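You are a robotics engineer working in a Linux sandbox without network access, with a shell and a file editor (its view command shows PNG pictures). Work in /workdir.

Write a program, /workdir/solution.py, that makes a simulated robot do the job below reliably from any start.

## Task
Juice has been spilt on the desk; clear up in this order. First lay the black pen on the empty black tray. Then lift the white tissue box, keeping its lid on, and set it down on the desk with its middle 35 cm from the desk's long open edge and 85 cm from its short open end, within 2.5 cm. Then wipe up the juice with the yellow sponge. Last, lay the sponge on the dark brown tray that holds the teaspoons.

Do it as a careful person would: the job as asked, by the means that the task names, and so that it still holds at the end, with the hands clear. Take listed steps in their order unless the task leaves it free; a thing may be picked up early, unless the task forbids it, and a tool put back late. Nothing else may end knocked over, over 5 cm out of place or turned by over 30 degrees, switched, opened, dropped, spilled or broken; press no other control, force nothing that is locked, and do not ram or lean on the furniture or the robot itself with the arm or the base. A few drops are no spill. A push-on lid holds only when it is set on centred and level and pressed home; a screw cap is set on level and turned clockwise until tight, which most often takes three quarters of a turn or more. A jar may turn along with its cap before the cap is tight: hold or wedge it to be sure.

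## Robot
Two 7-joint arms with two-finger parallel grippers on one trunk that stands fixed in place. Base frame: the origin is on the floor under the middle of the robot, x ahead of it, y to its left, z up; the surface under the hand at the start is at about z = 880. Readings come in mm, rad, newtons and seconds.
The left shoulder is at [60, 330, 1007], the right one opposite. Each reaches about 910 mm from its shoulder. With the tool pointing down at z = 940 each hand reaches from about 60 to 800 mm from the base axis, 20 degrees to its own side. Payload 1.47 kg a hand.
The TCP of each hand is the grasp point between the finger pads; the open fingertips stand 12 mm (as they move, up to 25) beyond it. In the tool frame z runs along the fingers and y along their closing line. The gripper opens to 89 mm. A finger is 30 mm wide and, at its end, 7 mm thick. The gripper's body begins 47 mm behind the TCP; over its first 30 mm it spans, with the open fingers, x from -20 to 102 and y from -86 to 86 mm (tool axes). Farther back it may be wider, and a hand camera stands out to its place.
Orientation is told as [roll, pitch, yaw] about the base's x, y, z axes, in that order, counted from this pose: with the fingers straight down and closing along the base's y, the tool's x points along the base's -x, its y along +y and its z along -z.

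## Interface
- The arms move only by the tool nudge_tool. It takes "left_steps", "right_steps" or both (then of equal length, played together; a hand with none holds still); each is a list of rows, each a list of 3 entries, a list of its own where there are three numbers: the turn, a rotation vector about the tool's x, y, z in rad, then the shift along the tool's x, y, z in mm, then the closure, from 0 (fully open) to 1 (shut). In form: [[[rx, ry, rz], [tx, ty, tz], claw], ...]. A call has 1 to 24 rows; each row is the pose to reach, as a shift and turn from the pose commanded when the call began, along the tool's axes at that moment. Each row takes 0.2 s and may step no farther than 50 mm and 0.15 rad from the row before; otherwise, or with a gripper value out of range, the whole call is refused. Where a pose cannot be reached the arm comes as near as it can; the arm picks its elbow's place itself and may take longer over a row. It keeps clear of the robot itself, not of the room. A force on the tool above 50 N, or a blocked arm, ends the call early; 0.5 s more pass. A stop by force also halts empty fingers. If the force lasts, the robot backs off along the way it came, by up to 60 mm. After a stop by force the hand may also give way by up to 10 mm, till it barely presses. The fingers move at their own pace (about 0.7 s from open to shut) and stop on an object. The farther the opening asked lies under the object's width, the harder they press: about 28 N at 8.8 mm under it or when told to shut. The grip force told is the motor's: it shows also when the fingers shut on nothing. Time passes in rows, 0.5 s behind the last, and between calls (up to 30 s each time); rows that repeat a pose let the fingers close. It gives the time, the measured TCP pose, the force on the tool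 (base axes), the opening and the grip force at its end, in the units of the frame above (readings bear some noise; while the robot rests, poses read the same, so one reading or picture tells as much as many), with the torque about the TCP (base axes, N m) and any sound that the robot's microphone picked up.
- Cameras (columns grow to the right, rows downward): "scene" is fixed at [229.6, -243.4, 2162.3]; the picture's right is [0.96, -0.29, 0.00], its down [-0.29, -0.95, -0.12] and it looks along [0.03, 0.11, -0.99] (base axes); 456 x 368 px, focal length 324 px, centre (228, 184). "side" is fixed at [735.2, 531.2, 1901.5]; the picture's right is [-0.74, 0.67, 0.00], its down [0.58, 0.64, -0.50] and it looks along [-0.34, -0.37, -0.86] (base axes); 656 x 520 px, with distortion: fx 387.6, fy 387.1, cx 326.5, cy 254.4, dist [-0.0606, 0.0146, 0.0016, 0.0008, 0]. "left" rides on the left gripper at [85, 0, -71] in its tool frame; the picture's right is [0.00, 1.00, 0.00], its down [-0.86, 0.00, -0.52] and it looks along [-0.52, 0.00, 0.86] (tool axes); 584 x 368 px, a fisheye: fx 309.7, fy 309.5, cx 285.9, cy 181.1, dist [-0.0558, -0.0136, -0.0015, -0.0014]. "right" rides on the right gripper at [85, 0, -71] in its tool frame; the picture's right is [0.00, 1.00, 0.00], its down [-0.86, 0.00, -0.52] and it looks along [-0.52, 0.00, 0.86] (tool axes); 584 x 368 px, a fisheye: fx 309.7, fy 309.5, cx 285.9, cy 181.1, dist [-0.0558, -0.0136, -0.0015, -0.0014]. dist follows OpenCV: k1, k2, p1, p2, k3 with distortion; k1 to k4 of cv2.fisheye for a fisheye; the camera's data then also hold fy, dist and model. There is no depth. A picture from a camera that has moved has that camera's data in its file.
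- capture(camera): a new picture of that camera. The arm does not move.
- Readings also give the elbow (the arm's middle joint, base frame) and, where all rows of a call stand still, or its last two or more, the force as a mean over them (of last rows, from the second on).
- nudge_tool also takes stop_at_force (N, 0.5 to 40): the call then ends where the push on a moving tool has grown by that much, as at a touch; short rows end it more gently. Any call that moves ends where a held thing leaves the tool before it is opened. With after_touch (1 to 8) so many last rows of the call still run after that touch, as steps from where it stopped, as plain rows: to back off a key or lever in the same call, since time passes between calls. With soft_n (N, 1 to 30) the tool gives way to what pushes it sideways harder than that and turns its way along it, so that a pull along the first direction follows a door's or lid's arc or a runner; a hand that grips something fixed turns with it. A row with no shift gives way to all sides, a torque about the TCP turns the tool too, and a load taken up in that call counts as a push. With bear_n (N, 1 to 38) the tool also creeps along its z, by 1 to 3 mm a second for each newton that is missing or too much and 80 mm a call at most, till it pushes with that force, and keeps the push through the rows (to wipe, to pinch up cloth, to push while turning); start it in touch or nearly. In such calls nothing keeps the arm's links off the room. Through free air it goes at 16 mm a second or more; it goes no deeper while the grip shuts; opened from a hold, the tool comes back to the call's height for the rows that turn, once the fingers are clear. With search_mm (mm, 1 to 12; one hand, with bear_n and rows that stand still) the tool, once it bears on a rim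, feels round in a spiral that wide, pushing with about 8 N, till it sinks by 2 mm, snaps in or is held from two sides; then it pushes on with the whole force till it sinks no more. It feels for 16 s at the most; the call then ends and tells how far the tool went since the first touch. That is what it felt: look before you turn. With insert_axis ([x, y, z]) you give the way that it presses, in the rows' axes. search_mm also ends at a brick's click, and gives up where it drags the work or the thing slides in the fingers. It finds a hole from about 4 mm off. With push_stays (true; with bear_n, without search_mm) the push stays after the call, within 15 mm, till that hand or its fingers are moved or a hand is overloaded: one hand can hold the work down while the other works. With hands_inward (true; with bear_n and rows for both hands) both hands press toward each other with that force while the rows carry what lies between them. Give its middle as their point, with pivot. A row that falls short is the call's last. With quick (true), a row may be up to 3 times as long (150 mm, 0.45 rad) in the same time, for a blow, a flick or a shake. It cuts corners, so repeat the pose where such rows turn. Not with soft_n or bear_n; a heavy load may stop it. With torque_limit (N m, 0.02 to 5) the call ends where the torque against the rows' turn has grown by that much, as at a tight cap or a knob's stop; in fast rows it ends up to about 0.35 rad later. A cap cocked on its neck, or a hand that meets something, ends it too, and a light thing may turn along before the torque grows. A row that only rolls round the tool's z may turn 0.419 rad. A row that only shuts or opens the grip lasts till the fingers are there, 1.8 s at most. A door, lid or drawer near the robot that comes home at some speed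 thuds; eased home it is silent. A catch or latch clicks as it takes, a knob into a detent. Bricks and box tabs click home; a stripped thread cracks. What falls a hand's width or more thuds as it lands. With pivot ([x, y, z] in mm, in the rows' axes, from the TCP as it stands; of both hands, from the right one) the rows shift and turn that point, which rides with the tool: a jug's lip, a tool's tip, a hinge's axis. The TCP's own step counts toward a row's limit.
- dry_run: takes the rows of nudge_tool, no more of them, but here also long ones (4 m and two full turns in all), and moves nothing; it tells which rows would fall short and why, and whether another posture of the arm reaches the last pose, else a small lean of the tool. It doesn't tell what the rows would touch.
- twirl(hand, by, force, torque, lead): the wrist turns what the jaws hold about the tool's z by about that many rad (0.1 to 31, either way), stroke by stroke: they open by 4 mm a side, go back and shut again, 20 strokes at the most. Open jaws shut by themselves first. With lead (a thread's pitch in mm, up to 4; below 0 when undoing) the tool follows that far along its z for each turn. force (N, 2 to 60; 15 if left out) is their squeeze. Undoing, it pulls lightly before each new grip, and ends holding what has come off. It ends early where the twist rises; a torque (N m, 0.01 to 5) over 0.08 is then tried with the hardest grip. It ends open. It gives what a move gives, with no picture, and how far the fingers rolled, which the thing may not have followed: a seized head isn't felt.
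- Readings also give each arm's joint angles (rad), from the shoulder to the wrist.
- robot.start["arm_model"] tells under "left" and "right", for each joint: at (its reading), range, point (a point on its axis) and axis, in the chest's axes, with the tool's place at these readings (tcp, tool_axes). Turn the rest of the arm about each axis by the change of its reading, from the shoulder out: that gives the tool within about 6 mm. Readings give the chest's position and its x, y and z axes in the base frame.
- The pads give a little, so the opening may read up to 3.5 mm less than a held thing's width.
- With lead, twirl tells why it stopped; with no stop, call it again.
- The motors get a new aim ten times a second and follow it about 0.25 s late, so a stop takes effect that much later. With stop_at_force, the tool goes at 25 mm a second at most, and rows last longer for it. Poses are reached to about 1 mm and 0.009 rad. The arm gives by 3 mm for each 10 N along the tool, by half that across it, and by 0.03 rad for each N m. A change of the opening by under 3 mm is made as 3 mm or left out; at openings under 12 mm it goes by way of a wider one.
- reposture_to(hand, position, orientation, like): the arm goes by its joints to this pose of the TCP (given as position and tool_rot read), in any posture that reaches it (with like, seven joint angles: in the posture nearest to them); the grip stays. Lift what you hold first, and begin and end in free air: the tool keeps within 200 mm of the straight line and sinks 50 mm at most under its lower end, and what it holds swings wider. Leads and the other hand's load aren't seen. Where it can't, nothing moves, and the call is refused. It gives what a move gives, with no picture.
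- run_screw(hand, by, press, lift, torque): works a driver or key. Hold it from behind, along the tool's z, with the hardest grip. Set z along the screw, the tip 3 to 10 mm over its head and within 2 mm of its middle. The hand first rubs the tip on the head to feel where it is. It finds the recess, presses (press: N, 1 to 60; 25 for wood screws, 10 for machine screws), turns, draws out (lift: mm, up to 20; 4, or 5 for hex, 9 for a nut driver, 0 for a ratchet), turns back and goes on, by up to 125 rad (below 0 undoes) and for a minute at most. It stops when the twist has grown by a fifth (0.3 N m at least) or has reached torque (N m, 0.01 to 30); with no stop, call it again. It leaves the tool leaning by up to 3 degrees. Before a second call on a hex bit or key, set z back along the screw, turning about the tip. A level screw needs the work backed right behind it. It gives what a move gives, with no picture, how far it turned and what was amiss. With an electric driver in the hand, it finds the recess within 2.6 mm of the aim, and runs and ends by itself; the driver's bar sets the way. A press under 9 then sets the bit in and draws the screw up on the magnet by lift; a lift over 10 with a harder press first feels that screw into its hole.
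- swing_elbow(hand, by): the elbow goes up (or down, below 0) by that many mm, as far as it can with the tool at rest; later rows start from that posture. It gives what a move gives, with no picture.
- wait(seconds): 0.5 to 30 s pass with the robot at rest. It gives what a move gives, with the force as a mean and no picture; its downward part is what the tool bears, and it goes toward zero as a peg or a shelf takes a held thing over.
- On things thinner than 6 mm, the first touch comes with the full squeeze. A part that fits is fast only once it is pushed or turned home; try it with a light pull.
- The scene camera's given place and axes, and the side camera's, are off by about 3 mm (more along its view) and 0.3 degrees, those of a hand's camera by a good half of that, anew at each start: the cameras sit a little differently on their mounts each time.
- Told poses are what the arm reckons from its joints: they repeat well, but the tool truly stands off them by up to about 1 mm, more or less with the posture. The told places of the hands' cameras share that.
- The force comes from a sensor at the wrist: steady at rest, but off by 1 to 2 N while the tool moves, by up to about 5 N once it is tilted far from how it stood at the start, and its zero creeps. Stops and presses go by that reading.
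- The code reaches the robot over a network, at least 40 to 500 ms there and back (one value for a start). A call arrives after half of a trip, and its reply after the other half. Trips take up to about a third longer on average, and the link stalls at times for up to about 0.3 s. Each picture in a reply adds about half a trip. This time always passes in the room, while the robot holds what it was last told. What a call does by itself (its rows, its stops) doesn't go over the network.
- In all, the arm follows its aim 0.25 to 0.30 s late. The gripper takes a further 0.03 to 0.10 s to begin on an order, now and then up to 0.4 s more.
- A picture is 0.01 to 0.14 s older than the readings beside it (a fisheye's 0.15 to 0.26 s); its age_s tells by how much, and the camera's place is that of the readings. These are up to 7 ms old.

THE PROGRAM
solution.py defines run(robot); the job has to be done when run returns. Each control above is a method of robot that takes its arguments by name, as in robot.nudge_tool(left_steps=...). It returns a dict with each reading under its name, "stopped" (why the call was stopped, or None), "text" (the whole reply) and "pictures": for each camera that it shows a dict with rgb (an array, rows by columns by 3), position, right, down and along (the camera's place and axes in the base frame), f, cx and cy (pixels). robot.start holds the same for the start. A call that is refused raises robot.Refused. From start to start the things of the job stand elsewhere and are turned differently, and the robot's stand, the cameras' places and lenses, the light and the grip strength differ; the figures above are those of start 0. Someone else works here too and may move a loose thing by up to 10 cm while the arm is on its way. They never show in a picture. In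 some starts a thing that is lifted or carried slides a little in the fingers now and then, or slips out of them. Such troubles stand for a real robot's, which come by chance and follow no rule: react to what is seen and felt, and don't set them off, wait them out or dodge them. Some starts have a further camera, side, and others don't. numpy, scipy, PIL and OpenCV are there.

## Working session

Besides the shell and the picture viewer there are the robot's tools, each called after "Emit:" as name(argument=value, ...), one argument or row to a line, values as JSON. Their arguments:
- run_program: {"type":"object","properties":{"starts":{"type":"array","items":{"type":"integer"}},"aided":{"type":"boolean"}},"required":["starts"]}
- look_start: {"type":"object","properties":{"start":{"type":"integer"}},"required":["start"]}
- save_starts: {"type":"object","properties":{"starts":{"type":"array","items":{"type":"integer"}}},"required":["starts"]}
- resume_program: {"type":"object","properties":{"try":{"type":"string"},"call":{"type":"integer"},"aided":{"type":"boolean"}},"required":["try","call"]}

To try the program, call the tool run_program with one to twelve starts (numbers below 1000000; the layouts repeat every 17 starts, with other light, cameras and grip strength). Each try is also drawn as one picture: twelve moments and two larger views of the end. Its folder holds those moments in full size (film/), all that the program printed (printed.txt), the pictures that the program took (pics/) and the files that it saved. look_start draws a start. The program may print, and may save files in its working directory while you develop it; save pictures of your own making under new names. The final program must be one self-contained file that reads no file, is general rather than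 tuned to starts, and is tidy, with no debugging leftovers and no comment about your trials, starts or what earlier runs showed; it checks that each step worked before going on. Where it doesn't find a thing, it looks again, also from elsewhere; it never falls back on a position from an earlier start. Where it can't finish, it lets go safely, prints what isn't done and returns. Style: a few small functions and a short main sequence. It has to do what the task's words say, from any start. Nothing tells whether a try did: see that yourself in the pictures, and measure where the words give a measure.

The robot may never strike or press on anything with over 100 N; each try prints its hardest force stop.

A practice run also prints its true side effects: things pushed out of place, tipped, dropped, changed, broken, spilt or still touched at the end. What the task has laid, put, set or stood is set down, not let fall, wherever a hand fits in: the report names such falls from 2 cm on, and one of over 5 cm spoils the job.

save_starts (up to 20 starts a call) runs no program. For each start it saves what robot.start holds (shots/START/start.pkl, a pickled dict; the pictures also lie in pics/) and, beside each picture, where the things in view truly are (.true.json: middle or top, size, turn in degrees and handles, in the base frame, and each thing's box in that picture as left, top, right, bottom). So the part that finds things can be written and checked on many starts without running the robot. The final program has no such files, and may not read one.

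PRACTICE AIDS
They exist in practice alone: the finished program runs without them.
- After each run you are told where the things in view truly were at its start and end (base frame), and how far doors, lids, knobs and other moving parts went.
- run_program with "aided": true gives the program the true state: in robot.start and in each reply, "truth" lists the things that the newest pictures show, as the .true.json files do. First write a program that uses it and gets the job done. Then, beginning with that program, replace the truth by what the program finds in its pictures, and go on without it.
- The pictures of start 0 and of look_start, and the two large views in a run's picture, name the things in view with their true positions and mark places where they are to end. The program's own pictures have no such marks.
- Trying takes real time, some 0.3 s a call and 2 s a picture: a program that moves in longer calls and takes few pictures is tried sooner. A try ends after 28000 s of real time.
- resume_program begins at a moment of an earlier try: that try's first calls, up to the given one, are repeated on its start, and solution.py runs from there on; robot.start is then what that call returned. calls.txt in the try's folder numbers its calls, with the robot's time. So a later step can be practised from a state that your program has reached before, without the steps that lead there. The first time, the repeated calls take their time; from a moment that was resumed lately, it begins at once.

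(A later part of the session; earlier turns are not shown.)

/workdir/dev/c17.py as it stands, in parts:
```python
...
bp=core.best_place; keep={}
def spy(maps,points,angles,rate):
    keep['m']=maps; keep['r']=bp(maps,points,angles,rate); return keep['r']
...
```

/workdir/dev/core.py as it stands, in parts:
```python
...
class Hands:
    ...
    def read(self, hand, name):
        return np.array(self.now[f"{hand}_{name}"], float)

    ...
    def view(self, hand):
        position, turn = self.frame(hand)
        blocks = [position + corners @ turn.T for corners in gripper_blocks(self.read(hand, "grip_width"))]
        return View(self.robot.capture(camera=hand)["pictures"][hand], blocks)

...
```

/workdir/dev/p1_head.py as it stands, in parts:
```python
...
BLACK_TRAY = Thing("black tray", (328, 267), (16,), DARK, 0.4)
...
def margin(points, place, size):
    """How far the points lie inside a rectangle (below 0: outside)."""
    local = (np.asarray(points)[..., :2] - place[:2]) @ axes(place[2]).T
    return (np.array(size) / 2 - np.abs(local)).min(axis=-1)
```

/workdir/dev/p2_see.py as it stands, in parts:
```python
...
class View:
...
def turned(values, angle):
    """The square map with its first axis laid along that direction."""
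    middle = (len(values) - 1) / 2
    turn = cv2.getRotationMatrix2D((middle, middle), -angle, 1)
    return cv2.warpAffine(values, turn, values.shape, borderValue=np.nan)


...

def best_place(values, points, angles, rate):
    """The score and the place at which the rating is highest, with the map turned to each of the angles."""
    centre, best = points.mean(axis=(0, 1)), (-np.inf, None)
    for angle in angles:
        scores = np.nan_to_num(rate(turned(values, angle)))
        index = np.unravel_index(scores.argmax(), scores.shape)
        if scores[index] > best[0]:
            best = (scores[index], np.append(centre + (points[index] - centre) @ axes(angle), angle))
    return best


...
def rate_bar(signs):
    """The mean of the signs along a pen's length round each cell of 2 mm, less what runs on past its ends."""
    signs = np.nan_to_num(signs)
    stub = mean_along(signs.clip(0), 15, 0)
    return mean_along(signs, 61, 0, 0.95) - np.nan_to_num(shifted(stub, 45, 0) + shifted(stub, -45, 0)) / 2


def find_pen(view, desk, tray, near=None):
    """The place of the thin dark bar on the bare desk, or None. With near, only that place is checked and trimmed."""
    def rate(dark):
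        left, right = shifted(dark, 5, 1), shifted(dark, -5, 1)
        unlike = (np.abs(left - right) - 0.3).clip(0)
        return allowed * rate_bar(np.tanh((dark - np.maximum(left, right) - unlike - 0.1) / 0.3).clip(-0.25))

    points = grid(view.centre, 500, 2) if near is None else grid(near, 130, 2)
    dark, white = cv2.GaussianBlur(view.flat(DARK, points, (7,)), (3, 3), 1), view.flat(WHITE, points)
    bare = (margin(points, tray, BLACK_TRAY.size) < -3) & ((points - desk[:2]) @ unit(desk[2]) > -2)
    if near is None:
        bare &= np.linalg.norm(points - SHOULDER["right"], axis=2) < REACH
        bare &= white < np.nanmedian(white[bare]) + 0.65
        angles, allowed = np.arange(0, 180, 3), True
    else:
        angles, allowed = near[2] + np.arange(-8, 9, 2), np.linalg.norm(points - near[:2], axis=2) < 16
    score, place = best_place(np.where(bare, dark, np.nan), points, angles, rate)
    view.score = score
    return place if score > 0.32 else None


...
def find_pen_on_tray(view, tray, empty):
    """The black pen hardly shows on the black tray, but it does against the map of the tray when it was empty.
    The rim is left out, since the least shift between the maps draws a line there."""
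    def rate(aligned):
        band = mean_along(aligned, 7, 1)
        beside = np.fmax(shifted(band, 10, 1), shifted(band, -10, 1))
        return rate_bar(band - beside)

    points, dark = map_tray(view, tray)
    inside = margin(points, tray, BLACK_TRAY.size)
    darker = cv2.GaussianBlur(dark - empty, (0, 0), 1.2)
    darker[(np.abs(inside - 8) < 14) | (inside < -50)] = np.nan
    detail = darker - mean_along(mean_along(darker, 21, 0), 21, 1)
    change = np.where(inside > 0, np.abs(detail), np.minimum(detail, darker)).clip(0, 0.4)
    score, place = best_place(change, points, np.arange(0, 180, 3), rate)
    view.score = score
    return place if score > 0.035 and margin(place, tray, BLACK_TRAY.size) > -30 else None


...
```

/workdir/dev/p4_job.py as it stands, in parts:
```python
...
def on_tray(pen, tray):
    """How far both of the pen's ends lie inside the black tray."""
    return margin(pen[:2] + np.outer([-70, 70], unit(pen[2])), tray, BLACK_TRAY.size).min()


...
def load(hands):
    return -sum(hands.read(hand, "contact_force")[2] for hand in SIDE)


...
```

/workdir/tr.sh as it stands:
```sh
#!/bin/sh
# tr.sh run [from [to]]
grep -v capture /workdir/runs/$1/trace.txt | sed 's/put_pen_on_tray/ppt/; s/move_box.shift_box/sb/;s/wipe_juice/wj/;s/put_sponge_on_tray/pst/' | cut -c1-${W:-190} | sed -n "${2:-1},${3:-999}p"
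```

```bash
cd /workdir && cat dev/p3_move.py dev/p4_job.py && cat build.sh && cat dev/p9_dev.py
```

```text
# ---------------------------------------------------------------- moving

def tip_length(opening):
    """How far the fingertips stand beyond the TCP."""
    return np.interp(opening, [22, 40, 62, WIDE], [25.2, 24.3, 20.7, 12.5])


def block(xs, ys, zs):
    return np.array(np.meshgrid(xs, ys, zs), float).reshape(3, -1).T


def gripper_blocks(opening):
    """Corners of convex blocks, in the tool frame, that enclose what a hand's camera sees of its gripper."""
    half, tip = opening / 2, tip_length(opening)

    def section(inner, outer, z):
        return block([-15, 15], [half + inner, half + outer], [z])
    finger = np.vstack([section(-3, 9, tip), section(-3, 19, tip - 58)])
    knuckle = np.vstack([section(4, 28, tip - 40), section(4, 48, tip - 62), section(4, 48, -70)])
    return [finger, knuckle, finger * [1, -1, 1], knuckle * [1, -1, 1], block([-20, 18], [-80, 0, 80], [-56, -75])]


def easy_yaw(hand, place):
    """Of the two yaws that lie along a thing, the one that keeps the wrist well inside its range."""
    return nearest_turn(place[2], heading(place[:2] - SHOULDER[hand]) + 140 * SIDE[hand])


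class Hands:
    """Both hands, moved in straight lines between poses of the base frame."""

    def __init__(self, robot):
        self.robot, self.now = robot, robot.start
        self.opening = {"left": WIDE, "right": WIDE}

    def read(self, hand, name):
        return np.array(self.now[f"{hand}_{name}"], float)

    def frame(self, hand):
        turn = Rotation.from_euler("xyz", self.read(hand, "tool_rot")).as_matrix() @ TOOL_DOWN
        return self.read(hand, "position"), turn

    def pose(self, hand):
        _, pitch, yaw = np.degrees(self.read(hand, "tool_rot"))
        return np.append(self.read(hand, "position"), [nearest_turn(yaw, 140 * SIDE[hand], 360), pitch])

    def rows(self, hand, poses):
        position, turn = self.frame(hand)
        aims = Rotation.from_euler("yz", np.array(poses)[:, [4, 3]], degrees=True).as_matrix() @ TOOL_DOWN
        return [[Rotation.from_matrix(turn.T @ aim).as_rotvec().tolist(), ((pose[:3] - position) @ turn).tolist(),
                 1 - self.opening[hand] / WIDE] for pose, aim in zip(poses, aims)]

    def play(self, paths, **options):
        """Runs through the given poses; tells whether it got to their end unstopped."""
        steps = {f"{hand}_steps": self.rows(hand, poses) for hand, poses in paths.items()}
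        self.now = self.robot.nudge_tool(**steps, **options)
        return not self.now["stopped"]

    def move(self, goals, stride=45, **options):
        """Eases the hands to their goals, by at most the stride a row; tells whether nothing stopped them."""
        for _ in range(6):
            ways = {hand: np.array(goal, float) - self.pose(hand) for hand, goal in goals.items()}
            lengths = [(np.linalg.norm(way[:3]) / stride, np.linalg.norm(way[3:]) / 7.5) for way in ways.values()]
            count = int(1.5 * np.max(lengths)) + 1
            time = np.linspace(0, 1, min(count, 24) + 1)[1:, None]
            shares = time ** 2 * (3 - 2 * time) * min(1, 24 / count)
            if not self.play({hand: self.pose(hand) + shares * way for hand, way in ways.items()}, **options):
                return False
            if count <= 24:
                return True
        return False

    def level(self, hand, height, stride=45, **options):
        """Moves a hand straight up or down to that height over the desk."""
        goal = self.pose(hand)
        goal[2] = DESK + height
        return self.move({hand: goal}, stride, **options)

    def height(self, hand):
        return self.pose(hand)[2] - DESK

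    def feel_down(self, hand, height, force=4):
        """Lowers a hand gently till it touches or reaches that height; gives the height reached."""
        for _ in range(3):
            before = self.height(hand)
            self.level(hand, height, 5, stop_at_force=force)
            if not height + 5 < self.height(hand) < before - 1.5:
                break
        return self.height(hand)

    def weigh(self, hand):
        self.now = self.robot.wait(seconds=0.5)
        return -self.read(hand, "contact_force")[2]

    def grip(self, hand, opening):
        self.opening[hand] = opening
        self.play({hand: [self.pose(hand)]})

    def let_go(self, hand, opening):
        self.grip(hand, opening)
        self.level(hand, 150, 25)

    def view(self, hand):
        position, turn = self.frame(hand)
        blocks = [position + corners @ turn.T for corners in gripper_blocks(self.read(hand, "grip_width"))]
        return View(self.robot.capture(camera=hand)["pictures"][hand], blocks)

    def go_high(self, **spots):
        """Raises hands clear of what they are near, then takes them to (x, y, yaw), the cameras looking down."""
        low = {hand: self.pose(hand) for hand in spots if self.height(hand) < 130}
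        if low:
            self.move({hand: [*pose[:2], DESK + 150, *pose[3:]] for hand, pose in low.items()})
        self.opening.update({hand: WIDE for hand in spots})
        self.move({hand: (x, y, HIGH, yaw, 15) for hand, (x, y, yaw) in spots.items()})

    def search(self, hand, name, finder, first=None):
        """What the finder makes of the first view that shows it, from one lookout after another."""
        for x, y, yaw in ([first] if first else []) + LOOKOUTS[hand]:
            if np.abs(self.pose(hand) - (x, y, HIGH, yaw, 15)).max() > 8:
                self.go_high(**{hand: (x, y, yaw)})
            found = finder(self.view(hand))
            if found is not None:
                return found
        raise Failed(f"the {name} is nowhere to be seen")

    def locate(self, hand, thing, first=None):
        return self.search(hand, thing.name, lambda view: find(view, thing), first)


# ---------------------------------------------------------------- the job

def measure_desk(hands):
    """The desk's corner, seen from close by, with its direction taken over a good length of its edge."""
    corner = hands.search("left", "desk's corner", find_corner)
    left, right = ((60, -120), (110, -FROM_SHORT_END)) @ axes(corner[2]) + corner[:2]
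    hands.go_high(left=(*left, 90), right=(*right, -10))
    corner = hands.search("left", "desk's corner", find_corner, (*left, 90))
    edge = find_edge(hands.view("right"), corner[2] + np.arange(-1.5, 1.6, 0.25))
    if edge is not None and abs(heading(corner - edge) - 90 - corner[2]) < 1.5:
        corner[2] = heading(corner - edge) - 90
    return corner


def close_in(hands, place, poses, look, heights):
    """Comes down over a thing in stages, following it with the cameras. Gives its place, or None if it is lost."""
    for height in heights:
        for _ in range(3):
            hands.move(poses(place, height))
            before, place = place, look(place)
            if place is None:
                return None
            if same_place(place, before):
                break
    hands.move(poses(place, heights[-1]))
    return place


def hover(hands, hand, place, finder):
    """Brings one hand close over a thing, ready to take it; tells whether it is still in sight."""
    return close_in(hands, place, lambda spot, height: {hand: (*spot[:2], DESK + height, easy_yaw(hand, spot), 0)},
                    lambda near: finder(hands.view(hand), near), (160, 90)) is not None


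def holds_pen(hands):
    return 5 < hands.read("right", "grip_width") < 17


def on_tray(pen, tray):
    """How far both of the pen's ends lie inside the black tray."""
    return margin(pen[:2] + np.outer([-70, 70], unit(pen[2])), tray, BLACK_TRAY.size).min()


def seek_pen(hands, desk, tray, fallen):
    """The pen's place on the desk; if none shows there, the place on the tray where it seems to have fallen."""
    def finder(view):
        pen = find_pen(view, desk, tray)
        return fallen if pen is None else pen

    return hands.search("right", "pen", finder)


def pick_pen(hands):
    """Feels down to what the pen lies on and shuts the fingers just above it; tells whether they hold the pen."""
    touch = hands.feel_down("right", tip_length(40) - 3)
    hands.level("right", touch + 2)
    if touch < tip_length(40) + 20:
        hands.grip("right", 0)
    return holds_pen(hands)


def lay_pen(hands, tray, unloaded):
    """Takes the gripped pen to the middle of the tray, unless something heavier has come up with it."""
    rest = tip_length(0) + TRAY_FLOOR
    hands.level("right", rest + LIFT, 12)
    if hands.weigh("right") < unloaded + 0.6 and holds_pen(hands):
        hands.move({"right": (*tray[:2], *hands.pose("right")[2:])}, 25)
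    if holds_pen(hands):
        hands.level("right", hands.feel_down("right", rest - 3) + 2)


def put_pen_on_tray(hands, desk):
    way = hands.locate("right", BLACK_TRAY)[:2] + (0, 40) - SHOULDER["right"]
    above = (*SHOULDER["right"] + way * min(1, HIGH_REACH / np.linalg.norm(way)), -90)
    tray, fallen, lifted = hands.locate("right", BLACK_TRAY, above), None, False
    _, empty = map_tray(hands.view("right"), tray)
    for attempt in range(TRIES):
        pen = seek_pen(hands, desk, tray, fallen)
        if on_tray(pen, tray) > 12:
            return
        hands.opening["right"] = 40
        in_sight = hover(hands, "right", pen, lambda view, near: find_pen(view, desk, tray, near))
        unloaded = hands.weigh("right")
        if (in_sight or attempt > 0) and pick_pen(hands):
            lay_pen(hands, tray, unloaded)
            lifted = True
        laid, pen = holds_pen(hands), hands.pose("right")[[0, 1, 3]]
        hands.let_go("right", 35)
        tray = hands.locate("right", BLACK_TRAY, above)
        fallen = find_pen_on_tray(hands.view("right"), tray, empty) if lifted else None
        if laid and on_tray(pen, tray) > 30:
            return
    raise Failed("the pen couldn't be brought to the tray")


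def box_poses(box, height, gap=20):
    """Poses on either side of the box: the open fingers slant toward it, their tips that far from its walls."""
    across = nearest_turn(box[2] + 90, 90)
    reach = (BOX_SPAN / 2 + gap) * unit(across)
    return {hand: (*(box[:2] + side * reach), DESK + height, across - 90 + 90 * side, 45)
            for hand, side in SIDE.items()}


def see_box(hands, near):
    """The mean of the places at which the two hands' cameras see the box, or None."""
    seen = [place for place in (find(hands.view(hand), BOX, near) for hand in SIDE) if place is not None]
    return np.mean([(x, y, nearest_turn(angle, seen[0][2])) for x, y, angle in seen], axis=0) if seen else None


def between_hands(hands):
    """The place of a box that lies between the hands."""
    left, right = (hands.read(hand, "position")[:2] for hand in SIDE)
    return np.append((left + right) / 2, heading(left - right) - 90)


def load(hands):
    return -sum(hands.read(hand, "contact_force")[2] for hand in SIDE)


def press_box(hands, shift=None, stride=14):
    """Presses the box between the hands while they shift that far; tells whether it is still clamped."""
    def span():
        return hands.read("left", "position") - hands.read("right", "position")

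    press = dict(bear_n=22, hands_inward=True, pivot=(span() / 2 @ hands.frame("right")[1]).tolist())
    if shift is None:
        hands.play({hand: [hands.pose(hand)] * 8 for hand in SIDE}, **press)
    else:
        hands.move({hand: hands.pose(hand) + (*shift, 0, 0) for hand in SIDE}, stride, **press)
    squeeze = np.linalg.norm(hands.read("left", "contact_force") - hands.read("right", "contact_force")) / 2
    return squeeze > 10 and abs(np.linalg.norm(span()) - BOX_SPAN) < 7


def carry_box(hands, box, goal):
    """Lifts the box that stands between the fingers, takes it on while its weight is felt, and sets it down."""
    empty = load(hands)
    hands.move(box_poses(box, BOX_GRIP, 1), 6)
    clamped = press_box(hands)
    goal = goal + between_hands(hands)[:2] - box[:2]
    clamped = clamped and press_box(hands, (0, 0, LIFT), 7)
    for legs in range(int(np.linalg.norm(goal - box[:2]) / 80) + 1, 0, -1):
        if clamped and load(hands) > empty + 1:
            clamped = press_box(hands, (*(goal - between_hands(hands)[:2]) / legs, 0))
    if clamped:
        press_box(hands, (0, 0, BOX_GRIP - 1 - np.mean([hands.height(hand) for hand in SIDE])), 6)


def shift_box(hands, box, goal):
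    """One try at taking the box to the goal. Ends with the hands above it, and gives the place between them."""
    box = close_in(hands, box, box_poses, lambda near: see_box(hands, near), (150, 95))
    if box is not None and hands.move(box_poses(box, BOX_GRIP), 6, stop_at_force=7):
        carry_box(hands, box, goal)
    box, height = between_hands(hands), hands.height("left")
    for gap in (12, 20):
        hands.move(box_poses(box, height, gap), 6)
    hands.move(box_poses(box, 150, 30), 30)
    return box


def move_box(hands, desk):
    goal = desk[:2] + (FROM_LONG_EDGE, -FROM_SHORT_END) @ axes(desk[2])
    box = hands.locate("right", BOX, LOOKOUTS["right"][2])
    for _ in range(TRIES):
        box = see_box(hands, shift_box(hands, box, goal))
        if box is None:
            hands.go_high(left=LOOKOUTS["left"][0], right=LOOKOUTS["right"][2])
            box = hands.locate("right", BOX, LOOKOUTS["right"][2])
        if np.linalg.norm(box[:2] - goal) < 11:
            return
    raise Failed("the box couldn't be set down at its place")


def holds_sponge(hands):
    return hands.read("left", "grip_force") > 2.5 and hands.read("left", "grip_width") > 30


def pick_sponge(hands):
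    """Takes up the sponge, unless the left hand holds it already."""
    for _ in range(TRIES):
        if holds_sponge(hands):
            return
        if hands.height("left") < 130:
            hands.let_go("left", 80)
        sponge = hands.locate("left", SPONGE)
        hands.opening["left"] = 80
        if (hover(hands, "left", sponge, lambda view, near: find(view, SPONGE, near))
                and hands.feel_down("left", SPONGE_GRIP) < SPONGE_GRIP + 6):
            hands.grip("left", 42)
            hands.level("left", SPONGE_GRIP + LIFT, 12)
    if not holds_sponge(hands):
        raise Failed("the sponge couldn't be picked up")


def carry_sponge(hands, x, y, yaw=90, stride=25, **options):
    """Moves the sponge at its present height, if it is still held."""
    if holds_sponge(hands):
        hands.move({"left": (x, y, hands.pose("left")[2], yaw, 0)}, stride, **options)


def wipe_over(hands, points):
    """Presses the sponge on the desk and takes it to and fro over the points, in overlapping lanes."""
    (near, right), (far, left) = points.min(axis=0), points.max(axis=0)
    lanes = np.linspace(right - 5, left + 5, int((left - right) / 50) + 2)
    first, *stops = [(x, y) for y in lanes for x in (near - 12, far + 12, near - 12)]
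    carry_sponge(hands, *first)
    if holds_sponge(hands):
        hands.feel_down("left", SPONGE_GRIP, 3)
        for stop in stops:
            carry_sponge(hands, *stop, stride=14, bear_n=5)
        hands.level("left", SPONGE_GRIP + LIFT, 12)


def wipe_juice(hands):
    """The left hand wipes and then stands aside, while the right hand's camera looks for what is left."""
    wet = hands.search("left", "juice", find_juice)
    x, y = (wet.min(axis=0) + wet.max(axis=0)) / 2
    area, size = np.array([x, y, 0]), np.ptp(wet, axis=0) + 70
    hands.go_high(right=(x, y - 330, -10))
    for _ in range(TRIES):
        pick_sponge(hands)
        wipe_over(hands, wet)
        carry_sponge(hands, x, y + size[1] / 2 + 75)
        if holds_sponge(hands):
            patches = [points for points, _, _ in orange_patches(hands.view("right"), area, 150, 0.07)
                       if margin(points.mean(axis=0), area, size) > 0]
            if not patches:
                return
            wet = np.vstack(patches)
    raise Failed("some juice is left")


def put_sponge_on_tray(hands, spot):
    for _ in range(TRIES):
        pick_sponge(hands)
        carry_sponge(hands, *spot[:2], nearest_turn(spot[2], 100))
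        if holds_sponge(hands):
            hands.feel_down("left", SPONGE_GRIP + TRAY_FLOOR - 1)
        hands.let_go("left", 78)
        tray, _ = hands.search("left", BROWN_TRAY.name, find_brown_tray, LOOKOUTS["left"][1])
        if margin(hands.locate("left", SPONGE, LOOKOUTS["left"][1]), tray, BROWN_TRAY.size) > 55:
            return
    raise Failed("the sponge couldn't be brought to the tray")


def stand_clear(hands):
    """Sets down whatever a hand still holds, and raises both hands."""
    for hand, holds in (("left", holds_sponge), ("right", holds_pen)):
        if holds(hands):
            hands.feel_down(hand, tip_length(0))
            hands.let_go(hand, hands.opening[hand] + 35)
    hands.go_high(left=LOOKOUTS["left"][0], right=LOOKOUTS["right"][0])


def run(robot):
    hands = Hands(robot)
    to_do = ["pen onto the black tray", "tissue box to its place", "wiping up the juice", "sponge onto the brown tray"]
    try:
        stand_clear(hands)
        desk = measure_desk(hands)
        put_pen_on_tray(hands, desk)
        to_do.pop(0)
        move_box(hands, desk)
        to_do.pop(0)
        stand_clear(hands)
        _, spot = hands.search("left", BROWN_TRAY.name, find_brown_tray, LOOKOUTS["left"][1])
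        wipe_juice(hands)
        to_do.pop(0)
        put_sponge_on_tray(hands, spot)
    except (Failed, robot.Refused) as trouble:
        print(f"Stopped: {trouble}. Not done: {', '.join(to_do)}.")
    stand_clear(hands)
#!/bin/sh
cd /workdir
cat dev/p1_head.py dev/p2_see.py dev/p3_move.py dev/p4_job.py > dev/core.py
if [ "$1" = final ]; then grep -v 'view.score' dev/core.py > solution.py; else cat dev/core.py dev/p9_dev.py > solution.py; fi
python3 -c "import ast;ast.parse(open('solution.py').read())"


# ======== development logging
import pickle as _pk, traceback as _tb, inspect as _ins
_LOG=[]; _OUT=[]
def _say(*a): _OUT.append(' '.join(str(x) for x in a))
def _caller():
    return '/'.join(f.function for f in _ins.stack(0)[2:8][::-1] if f.function not in('_run','run','move','play','<listcomp>','<genexpr>','<lambda>','<module>','close_in','hover','finder','search','locate','w','level') and f.filename==_ins.stack(0)[0].filename)
class _Spy:
    def __init__(s,robot): s.r=robot; s.start=robot.start; s.Refused=robot.Refused; s.n=0; s.last=robot.start
    def __getattr__(s,name):
        def call(**k):
            r=getattr(s.r,name)(**k); s.n+=1
            if name=='capture':
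                _LOG.append(dict(n=s.n,cam=k['camera'],pic=r['pictures'][k['camera']],truth=r.get('truth'),who=_caller(),now={a:b for a,b in s.last.items() if a not in('pictures','truth','text')}))
                _say(s.n,'capture',k['camera'],_caller())
            elif name=='dry_run': _say(s.n,'dry',r['text'][:300])
            else:
                s.last=r
                hs=[h for h in SIDE if h+'_steps' in k or k.get('hand')==h] or ['right']
                t=r['text']; extra=t[t.find('chest axes'):].split('\n')[1:]
                extra=[x for x in extra if x and not x.startswith(('stops so far','hardest'))]
                _say(s.n,'t%.1f'%r['t'],_caller(),*['%s %s %d,%d F%s w%.1f/%.1f e%d'%(h[0].upper(),r[h+'_position'],round(np.degrees(r[h+'_tool_rot'][2])),round(np.degrees(r[h+'_tool_rot'][1])),r[h+'_contact_force'],r[h+'_grip_width'],r[h+'_grip_force'],r[h+'_elbow'][2])+(' T%s'%r[h+'_ft_torque'] if 'hands_inward' in k else '') for h in hs],'; '.join(x.replace('the force on the tool changed by as much as was asked; the commanded pose now lies on the row\'s line, as far along as the tool got','touch') for x in extra)[:260])
            return r
        return call
def _wrap(fn):
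    def w(view,*a,**k):
        p=fn(view,*a,**k); msg=''
        if fn.__name__.startswith('find_pen'):
            T=[t for t in (_LOG[-1]['truth'] or []) if t['name']=='pen']; msg='near' if len(a)>2 else ''
            if fn.__name__!='find_pen': msg='fallen'
            if T: msg+=' true %s %s'%(T[0].get('centre'),T[0].get('yaw',''))
            _LOG[-1].setdefault('finds',[]).append((fn.__name__[5:],a,k,p))
        if a and isinstance(a[0],Thing):
            msg=a[0].name; T=[t for t in (_LOG[-1]['truth'] or []) if t['name']==a[0].name]
            if T: msg+=' true %s %s'%(T[0].get('centre',T[0].get('top')),T[0].get('yaw',''))
            _LOG[-1].setdefault('finds',[]).append((a[0].name,a[1:],k,p))
        _say('      ',fn.__name__,None if p is None else (np.round(p,1).tolist() if np.size(p)<7 else np.round(p.mean(0)).tolist()),'score',np.round(getattr(view,'score',0),3),msg)
        return p
    return w
find_pen_on_tray,find,find_corner,find_edge,find_juice,find_pen,find_brown_tray=map(_wrap,(find_pen_on_tray,find,find_corner,find_edge,find_juice,find_pen,find_brown_tray))
_md=measure_desk
def measure_desk(h):
    d=_md(h); _say('       desk',d.round(2).tolist(),'goal',(d[:2]+(350,-850)@axes(d[2])).round(1).tolist()); return d
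_run=run
def run(robot):
    try: _run(_Spy(robot))
    except BaseException: _say(_tb.format_exc()); print(_tb.format_exc()[-300:])
    finally:
        open('trace.txt','w').write('\n'.join(_OUT)+'\n')
        _pk.dump(_LOG,open('log.pkl','wb'))
```

```bash
cd /workdir && ./tr.sh 014_start40 | tail -60; cat dev/c17.py
```

```text
1 t2.5 stand_clear/go_high L [370.0, 340.8, 1245.7] 25,15 F[0.2, 0.3, -0.2] w88.8/0.0 e1303 R [369.4, -299.7, 1245.4] -15,15 F[0.2, -0.2, 0.0] w88.8/0.0 e1289 
       find_edge [229.9, 339.5, 0.0] score 407.215 
       find_corner [229.9, 663.5, 0.0] score 1.243 
3 t7.3 measure_desk/measure_desk/go_high L [288.9, 542.5, 1244.9] 90,15 F[0.5, 0.0, 0.1] w88.8/0.0 e1296 R [340.2, -186.1, 1245.0] -10,15 F[0.0, 0.0, -0.1] w88.8/0.2 e1297 
       find_edge [233.8, 541.1, 0.0] score 247.352 
       find_corner [233.8, 665.1, 0.0] score 1.683 
       find_edge [232.9, -186.7, 0.0] score 746.545 
       desk [233.8, 665.13, -0.06] goal [582.9, -185.2]
6 t10.4 ppt/go_high R [370.4, -300.5, 1244.8] -15,15 F[0.3, 0.3, 0.0] w88.8/0.0 e1288 
       find [482.5, -632.8, 13.0] score 0.961 black tray true [482.0, -641.0, 884.0] -168.0
8 t15.2 ppt/go_high R [417.2, -552.1, 1245.3] -90,15 F[0.5, 0.4, -0.2] w88.8/0.0 e1272 
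       find [482.5, -640.0, 12.0] score 0.996 black tray true [482.0, -641.0, 884.0] -168.0
11 t20.2 ppt/seek_pen/go_high R [370.4, -299.6, 1244.1] -15,14 F[0.1, 0.1, 0.0] w88.8/0.0 e1289 
       find_pen [288.4, -229.5, 48.0] score 0.866  true [290.0, -226.0, 885.0] 48.0
13 t27.0 ppt R [287.5, -229.2, 1040.6] -132,0 F[-0.1, 0.1, 0.0] w40.4/0.1 e1246 
       find_pen [285.8, -232.5, 48.0] score 0.804 near true [290.0, -226.0, 885.0] 48.0
15 t28.7 ppt R [284.9, -232.5, 970.0] -132,0 F[0.1, 0.1, 0.0] w40.4/0.2 e1242 
       find_pen [292.5, -225.0, 48.0] score 0.782 near true [290.0, -226.0, 885.0] 48.0
17 t29.9 ppt R [293.4, -224.9, 969.9] -132,0 F[0.0, 0.2, -0.1] w40.4/0.1 e1250 
18 t31.1 ppt/weigh R [293.2, -225.1, 969.9] -132,0 F[0.0, 0.0, -0.2] w40.4/0.0 e1250 
19 t36.1 ppt/pick_pen/feel_down R [293.2, -225.0, 904.4] -132,0 F[-0.2, 0.2, 0.3] w40.4/0.0 e1260 stopped in row 21 (right hand): touch
20 t37.0 ppt/pick_pen R [293.0, -224.9, 906.6] -132,0 F[0.0, 0.1, -0.1] w40.4/0.0 e1260 
21 t38.6 ppt/pick_pen/grip R [293.0, -224.7, 906.7] -132,0 F[0.1, 0.0, 0.2] w10.0/27.9 e1261 
22 t40.5 ppt/lay_pen R [292.6, -224.9, 949.4] -132,0 F[-0.1, 0.0, -0.3] w10.0/27.6 e1251 
23 t45.9 ppt/lay_pen R [446.6, -563.5, 947.5] -132,0 F[0.1, -0.1, -0.3] w10.0/27.8 e1301 
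24 t46.9 ppt/lay_pen/grip R [446.6, -563.6, 947.5] -132,0 F[0.0, 0.0, -0.2] w39.6/0.1 e1301 
25 t47.8 ppt/lay_pen/grip R [446.6, -563.6, 947.5] -132,0 F[0.1, 0.0, -0.2] w0.0/22.1 e1301 
       DROP at depth 50 [ 447. -563.]
26 t49.4 ppt/let_go/grip R [446.6, -563.6, 947.5] -132,0 F[0.1, 0.1, -0.3] w34.8/0.1 e1301 
27 t51.1 ppt/let_go R [446.4, -563.0, 1029.3] -132,0 F[-0.1, -0.1, -0.1] w34.8/0.0 e1302 
28 t53.6 ppt/go_high R [416.8, -552.7, 1245.8] -90,15 F[0.6, 0.7, -0.4] w88.8/0.0 e1281 
       find [482.3, -638.6, 12.0] score 0.995 black tray true [482.0, -641.0, 884.0] -168.0
       find_pen_on_tray None score 0.092 fallen true [450.0, -573.0, 888.0] 44.0
31 t59.0 ppt/seek_pen/go_high R [370.2, -299.9, 1245.2] -15,15 F[0.2, 0.0, -0.2] w88.8/0.1 e1301 
       find_pen None score 0.027  true [450.0, -573.0, 888.0] 44.0
33 t63.3 ppt/seek_pen/go_high R [399.4, -440.4, 1245.7] -70,15 F[0.3, 0.3, -0.5] w88.8/0.1 e1301 
       find_pen None score 0.017  true [450.0, -573.0, 888.0] 44.0
35 t67.6 ppt/seek_pen/go_high R [330.5, -109.2, 1243.4] -10,15 F[0.0, 0.0, -0.2] w88.8/0.1 e1303 
       find_pen None score 0.011  true [450.0, -573.0, 888.0] 44.0
37 t72.9 ppt/seek_pen/go_high R [480.0, -201.3, 1243.9] -90,15 F[0.6, 0.4, -0.5] w88.8/0.0 e1300 
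       find_pen None score 0.012  true [450.0, -573.0, 888.0] 44.0
39 t77.0 ppt/seek_pen/go_high R [270.2, -420.0, 1244.5] -90,15 F[0.2, 0.3, -0.4] w88.8/0.0 e1251 
       find_pen None score 0.035  true [450.0, -573.0, 888.0] 44.0
41 t82.1 stand_clear/go_high L [370.1, 339.9, 1244.4] 25,15 F[0.3, 0.2, -0.2] w88.8/0.2 e1303 R [369.9, -300.1, 1245.3] -15,15 F[0.1, -0.1, -0.2] w88.8/0.1 e1296 
import sys,pickle,cv2,numpy as np,glob
sys.path.insert(0,'dev'); import core; from core import *; from c2 import mk
bp=core.best_place; keep={}
def spy(maps,points,angles,rate):
    keep['m']=maps; keep['r']=bp(maps,points,angles,rate); return keep['r']
core.best_place=spy
ims=[]
for d in sorted(sum([glob.glob(f'runs/{a}*') for a in sys.argv[1:]],[])):
    log=pickle.load(open(d+'/log.pkl','rb'))
    e0=[e for e in log if e['cam']=='right' and 'put_pen' in e['who'] and not e.get('finds')][0]
    t0=[x['finds'][0][3] for x in log if x['n']==e0['n']-1][0]; empty=map_tray(mk(e0),t0)[1]
    for e in log:
        if e['n']<=e0['n'] or e['cam']!='right' or not e.get('finds') or e['finds'][0][0]!='black tray': continue
        tray=e['finds'][0][3]
        if not same_place(tray,t0): continue
        v=mk(e); p=find_pen_on_tray(v,tray,empty); s,q=keep['r']
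        T=[t for t in e['truth'] if t['name']=='pen']; pen=np.append(T[0]['centre'][:2],T[0]['yaw']) if T else None
        err=None if pen is None else np.append((q[:2]-pen[:2])@axes(pen[2]).T,nearest_turn(q[2]-pen[2],0)).round().astype(int).tolist()
        print(d[6:],e['n'],'%.3f'%s,p is not None,err,'true on_tray',None if pen is None else round(on_tray(pen,tray)),'est',round(on_tray(q,tray)))
        g=cv2.cvtColor((np.nan_to_num(keep['m'])*600).clip(0,255).astype(np.uint8),cv2.COLOR_GRAY2BGR); g[np.isnan(keep['m'])]=(90,40,0)
        for c in q[:2]+np.outer([-75,75],unit(q[2])): cv2.circle(g,tuple((((c-tray[:2])/2+140).astype(int))[::-1]),3,(0,0,255))
        cv2.putText(g,'%s:%d %.3f'%(d[14:],e['n'],s),(2,12),0,0.45,(0,255,255)); ims.append(cv2.resize(g,(240,240),interpolation=cv2.INTER_AREA))
ims=ims[:20]
while len(ims)%5: ims.append(ims[0]*0)
cv2.imwrite('pics/c17.png',np.vstack([np.hstack(ims[i:i+5]) for i in range(0,len(ims),5)]))
```

```bash
cd /workdir && ./build.sh && python3 dev/c17.py 014
```

```text
14_start35 29 0.012 False [-306, -25, 27] true on_tray -230 est 23
14_start35 50 0.075 True [10, -2, 3] true on_tray 73 est 64
14_start40 29 0.074 False [-164, 108, 58] true on_tray 26 est -50
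14_start42 29 0.101 False [-5, 5, 8] true on_tray -97 est -81
14_start42 50 0.097 True [6, -3, 0] true on_tray 72 est 69
14_start44 30 0.106 True [-7, 5, -2] true on_tray -24 est -34
14_start44 52 0.091 True [0, 3, 1] true on_tray 63 est 65
14_start46 29 0.087 True [-6, 3, 1] true on_tray -34 est -30
14_start46 51 0.086 True [-17, 6, 6] true on_tray 65 est 56
14_start47 29 0.128 True [-7, -2, 3] true on_tray -34 est -42
14_start47 47 0.102 True [3, -3, -1] true on_tray 82 est 82
14_start48 29 0.133 True [-4, 2, 1] true on_tray -57 est -54
14_start48 59 0.078 True [6, 2, -5] true on_tray 46 est 54
14_start49 30 0.114 True [6, -1, 1] true on_tray 24 est 23
```

View /workdir/pics/c17.png

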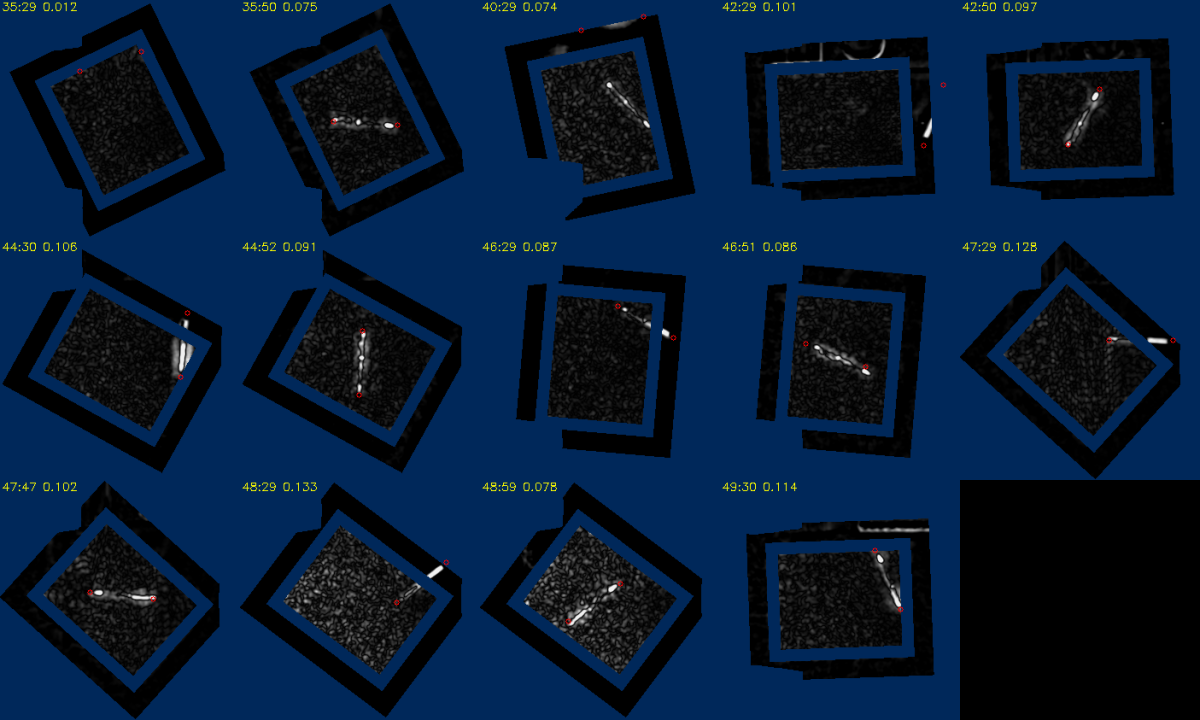

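```bash
cd /workdir && python3 - <<'E'
import re
p='dev/p2_see.py'; s=open(p).read()
s=s.replace('''def best_place(values, points, angles, rate):
    """The score and the place at which the rating is highest, with the map turned to each of the angles."""
    centre, best = points.mean(axis=(0, 1)), (-np.inf, None)
    for angle in angles:
        scores = np.nan_to_num(rate(turned(values, angle)))
''','''def best_place(values, points, angles, rate, allowed=None):
    """The score and the place at which the rating is highest, with the map turned to each of the angles."""
    centre, best = points.mean(axis=(0, 1)), (-np.inf, None)
    for angle in angles:
        weights = 1 if allowed is None else turned(np.float32(allowed), angle)
        scores = np.nan_to_num(weights * rate(turned(values, angle)))
''')
s=s.replace("return allowed * rate_bar(np.tanh","return rate_bar(np.tanh")
s=s.replace("angles, allowed = np.arange(0, 180, 3), True","angles, allowed = np.arange(0, 180, 3), None")
s=s.replace("score, place = best_place(np.where(bare, dark, np.nan), points, angles, rate)","score, place = best_place(np.where(bare, dark, np.nan), points, angles, rate, allowed)")
s=s.replace('''    score, place = best_place(change, points, np.arange(0, 180, 3), rate)
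    view.score = score
    return place if score > 0.035 and margin(place, tray, BLACK_TRAY.size) > -30 else None''','''    score, place = best_place(change, points, np.arange(0, 180, 3), rate, inside > -15)
    view.score = score
    return place if score > 0.035 else None''')
open(p,'w').write(s)
p='dev/c17.py'; s=open(p).read()
s=s.replace("def spy(maps,points,angles,rate):","def spy(maps,points,angles,rate,allowed=None):").replace("bp(maps,points,angles,rate)","bp(maps,points,angles,rate,allowed)")
open(p,'w').write(s)
E
./build.sh && ls runs | cut -c1-3 | sort | uniq -c | tr '\n' ' '; python3 dev/c17.py 014 013; grep -h "weigh" runs/014*/trace.txt | cut -c1-110
```

```text
      1 002       1 003       1 004       1 005       1 006       9 007       1 008       8 009       8 010       6 011      12 012       8 013       8 014 13_start35 28 0.105 True [-4, 3, -1] true on_tray -22 est -21
13_start36 28 0.056 True [95, 4, 6] true on_tray -104 est -57
13_start36 45 0.053 True [5, -3, -3] true on_tray 96 est 96
13_start37 28 0.081 True [-25, 1, 0] true on_tray -13 est 9
13_start37 44 0.084 True [13, -1, 5] true on_tray 61 est 48
13_start38 29 0.010 False [149, 284, -11] true on_tray -99 est 23
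13_start38 50 0.116 True [1, 1, -1] true on_tray 89 est 89
13_start40 24 0.070 True [-215, -504, -40] true on_tray -298 est -13
13_start40 42 0.129 True [-59, -9, 7] true on_tray -84 est -55
13_start40 61 0.097 True [83, 76, -33] true on_tray 94 est 24
13_start42 28 0.022 False [-25, 45, 46] true on_tray -94 est -38
13_start44 29 0.011 False [113, -337, 52] true on_tray -86 est 10
13_start46 24 0.039 True [-66, -51, 76] true on_tray -157 est -57
13_start46 44 0.117 True [-9, 4, 2] true on_tray 12 est 16
14_start35 29 0.012 False [-306, -25, 27] true on_tray -230 est 23
14_start35 50 0.075 True [10, -2, 3] true on_tray 73 est 64
14_start40 29 0.067 True [5, 2, 4] true on_tray 26 est 17
14_start42 29 0.083 True [-87, 9, -10] true on_tray -97 est -57
14_start42 50 0.097 True [6, -3, 0] true on_tray 72 est 69
14_start44 30 0.106 True [-7, 5, -2] true on_tray -24 est -34
14_start44 52 0.091 True [0, 3, 1] true on_tray 63 est 65
14_start46 29 0.087 True [-6, 3, 1] true on_tray -34 est -30
14_start46 51 0.086 True [-17, 6, 6] true on_tray 65 est 56
14_start47 29 0.128 True [-7, -2, 3] true on_tray -34 est -42
14_start47 47 0.102 True [3, -3, -1] true on_tray 82 est 82
14_start48 29 0.133 True [-4, 2, 1] true on_tray -57 est -54
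14_start48 59 0.078 True [6, 2, -5] true on_tray 46 est 54
14_start49 30 0.114 True [6, -1, 1] true on_tray 24 est 23
18 t26.5 put_pen_on_tray/weigh R [351.4, -165.3, 970.0] -98,0 F[0.0, 0.0, -0.3] w39.6/0.1 e1292 
38 t58.1 put_pen_on_tray/weigh R [353.0, -219.0, 970.5] -97,0 F[-0.1, 0.1, -0.1] w40.0/0.0 e1284 
43 t67.8 put_pen_on_tray/lay_pen/lay_pen/weigh R [353.0, -219.3, 947.4] -97,0 F[-0.1, -0.1, -0.3] w10.1/28.1 e
18 t31.1 put_pen_on_tray/weigh R [293.2, -225.1, 969.9] -132,0 F[0.0, 0.0, -0.2] w40.4/0.0 e1250 
18 t27.0 put_pen_on_tray/weigh R [258.4, -139.1, 970.3] -37,0 F[0.2, -0.3, -0.1] w39.7/0.1 e1263 
38 t58.0 put_pen_on_tray/weigh R [292.6, -145.5, 970.3] -26,0 F[0.5, -0.2, 0.0] w39.7/0.0 e1276 
43 t67.6 put_pen_on_tray/lay_pen/lay_pen/weigh R [292.2, -145.5, 949.0] -26,0 F[-0.1, -0.4, 0.1] w12.0/27.8 e1
19 t33.0 put_pen_on_tray/weigh R [341.8, -255.9, 970.2] -174,0 F[0.1, 0.3, 0.0] w39.7/0.1 e1273 
37 t70.1 put_pen_on_tray/weigh R [386.1, -359.1, 1040.3] 177,0 F[-0.2, 0.1, -0.1] w39.7/0.1 e1286 
44 t85.4 put_pen_on_tray/lay_pen/lay_pen/weigh R [386.3, -359.2, 949.0] 177,0 F[0.1, 0.1, -0.5] w12.4/27.7 e12
18 t30.9 put_pen_on_tray/weigh R [314.5, -238.8, 969.6] -111,0 F[0.1, -0.4, 0.2] w40.0/0.1 e1261 
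35 t62.5 put_pen_on_tray/weigh R [401.6, -353.8, 1039.2] -117,0 F[0.2, 0.2, 0.5] w39.6/0.0 e1291 
42 t77.6 put_pen_on_tray/lay_pen/lay_pen/weigh R [401.3, -354.1, 949.2] -117,0 F[0.4, 0.1, 0.3] w10.0/28.0 e12
18 t27.8 put_pen_on_tray/weigh R [257.1, -47.2, 969.8] -93,0 F[-0.2, 0.2, 0.4] w40.0/0.0 e1283 
35 t58.7 put_pen_on_tray/weigh R [316.7, -264.8, 1040.8] -90,0 F[0.0, 0.0, 0.5] w40.5/0.1 e1257 
42 t73.1 put_pen_on_tray/lay_pen/lay_pen/weigh R [316.9, -264.3, 948.8] -90,0 F[-0.1, 0.3, 0.2] w12.0/22.4 e12
18 t29.6 put_pen_on_tray/weigh R [266.2, -141.2, 969.5] -53,0 F[0.1, -0.4, -0.1] w40.3/0.1 e1266 
43 t75.9 put_pen_on_tray/weigh R [297.9, -351.3, 970.4] 131,0 F[0.0, -0.3, 0.1] w40.0/0.0 e1236 
49 t86.5 put_pen_on_tray/lay_pen/lay_pen/weigh R [298.2, -351.1, 948.7] 131,0 F[0.0, -0.4, 0.1] w9.6/23.0 e123
19 t34.0 put_pen_on_tray/weigh R [303.7, -227.3, 970.4] -150,0 F[-0.2, -0.2, 0.3] w39.7/0.0 e1257 
```

```bash
cd /workdir && python3 dev/c17.py 013 >/dev/null
```

```text
(no output)
```

View /workdir/pics/c17.png

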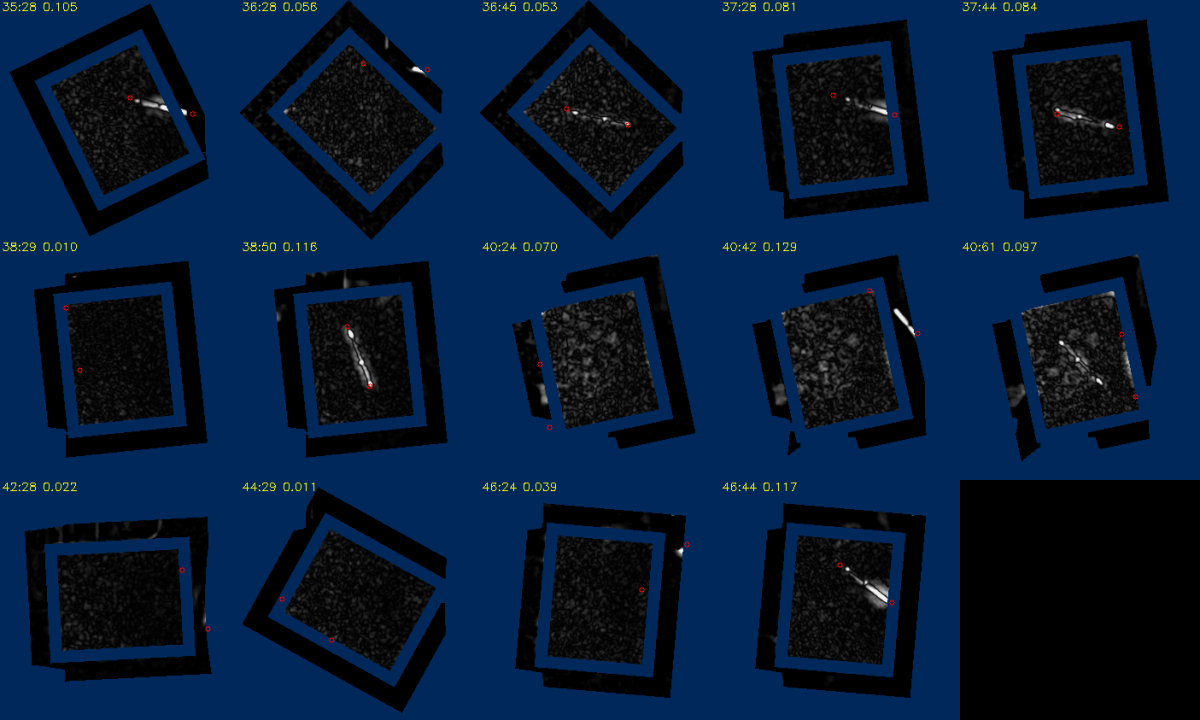

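```bash
cd /workdir && python3 - <<'E'
p='dev/p4_job.py'; s=open(p).read()
s=s.replace('''        fallen = find_pen_on_tray(hands.view("right"), tray, empty) if lifted else None
        if laid and on_tray(pen, tray) > 30:
            return
''','''        if laid and on_tray(pen, tray) > 30:
            return
        fallen = find_pen_on_tray(hands.view("right"), tray, empty) if lifted else None
''')
open(p,'w').write(s)
E
./build.sh; cat summ.py; ls shots | wc -l; python3 - <<'E'
import glob,json,collections
z=collections.defaultdict(set)
for f in glob.glob('/workdir/shots/*/pics/*scene*.true.json'):
    d=json.load(open(f))
    for t in (d if isinstance(d,list) else d.get('things',[])):
        c=t.get('centre') or t.get('top')
        if c and t['name'] in('pen','tissue box','sponge','black tray'): z[t['name']].add(round(c[2]))
print(dict(z))
E
```

```text
# summ.py RUNPREFIX : one line per try from trace.txt
import sys,glob,re,collections
for d in sorted(glob.glob(f'runs/{sys.argv[1]}*'),key=lambda d:(d[:8],int(d.split('start')[1]))):
    L=open(d+'/trace.txt').read().split('\n'); sc=collections.defaultdict(list); none=collections.Counter()
    for l in L:
        m=re.match(r'\s+(find\w*) (None|\[.*\]) score (\S+) ?(black tray|brown tray|tissue box|sponge|near|fallen)?',l)
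        if m:
            k=(m[4] or m[1][5:]).replace(' tray','').replace('tissue ','')
            if m[2]=='None': none[k]+=1
            else: sc[k].append(float(m[3]))
    T='\n'.join(L); el=min(map(int,re.findall(r' e(\d{3,4})',T)))
    F=max(sum(float(x)**2 for x in f.split(','))**.5 for f in re.findall(r'F\[([^\]]*)\]',T))
    c=lambda p:len(re.findall(p,T))
    stops=set(re.findall(r'stopped[^\n]*',T)); odd=[s[:90] for s in stops if not s.endswith('touch')]
    print(d[5:].replace('_start','/'),'pick',c('pick_pen/feel_down'),'box',c(r'carry_box L'),'sp',c('pick_sponge/grip'),'wipe',c('wipe_over/feel_down'),'el',el,'F%.0f'%F,' '.join('%s%.2f'%(k[:5],min(v)) for k,v in sc.items() if k not in('edge','brown_tray')),dict(none) or '',odd or '', 'TRACEBACK' if 'Traceback' in T else '')
17
{'pen': {885}, 'black tray': {884}, 'tissue box': {907}, 'sponge': {895}}
```

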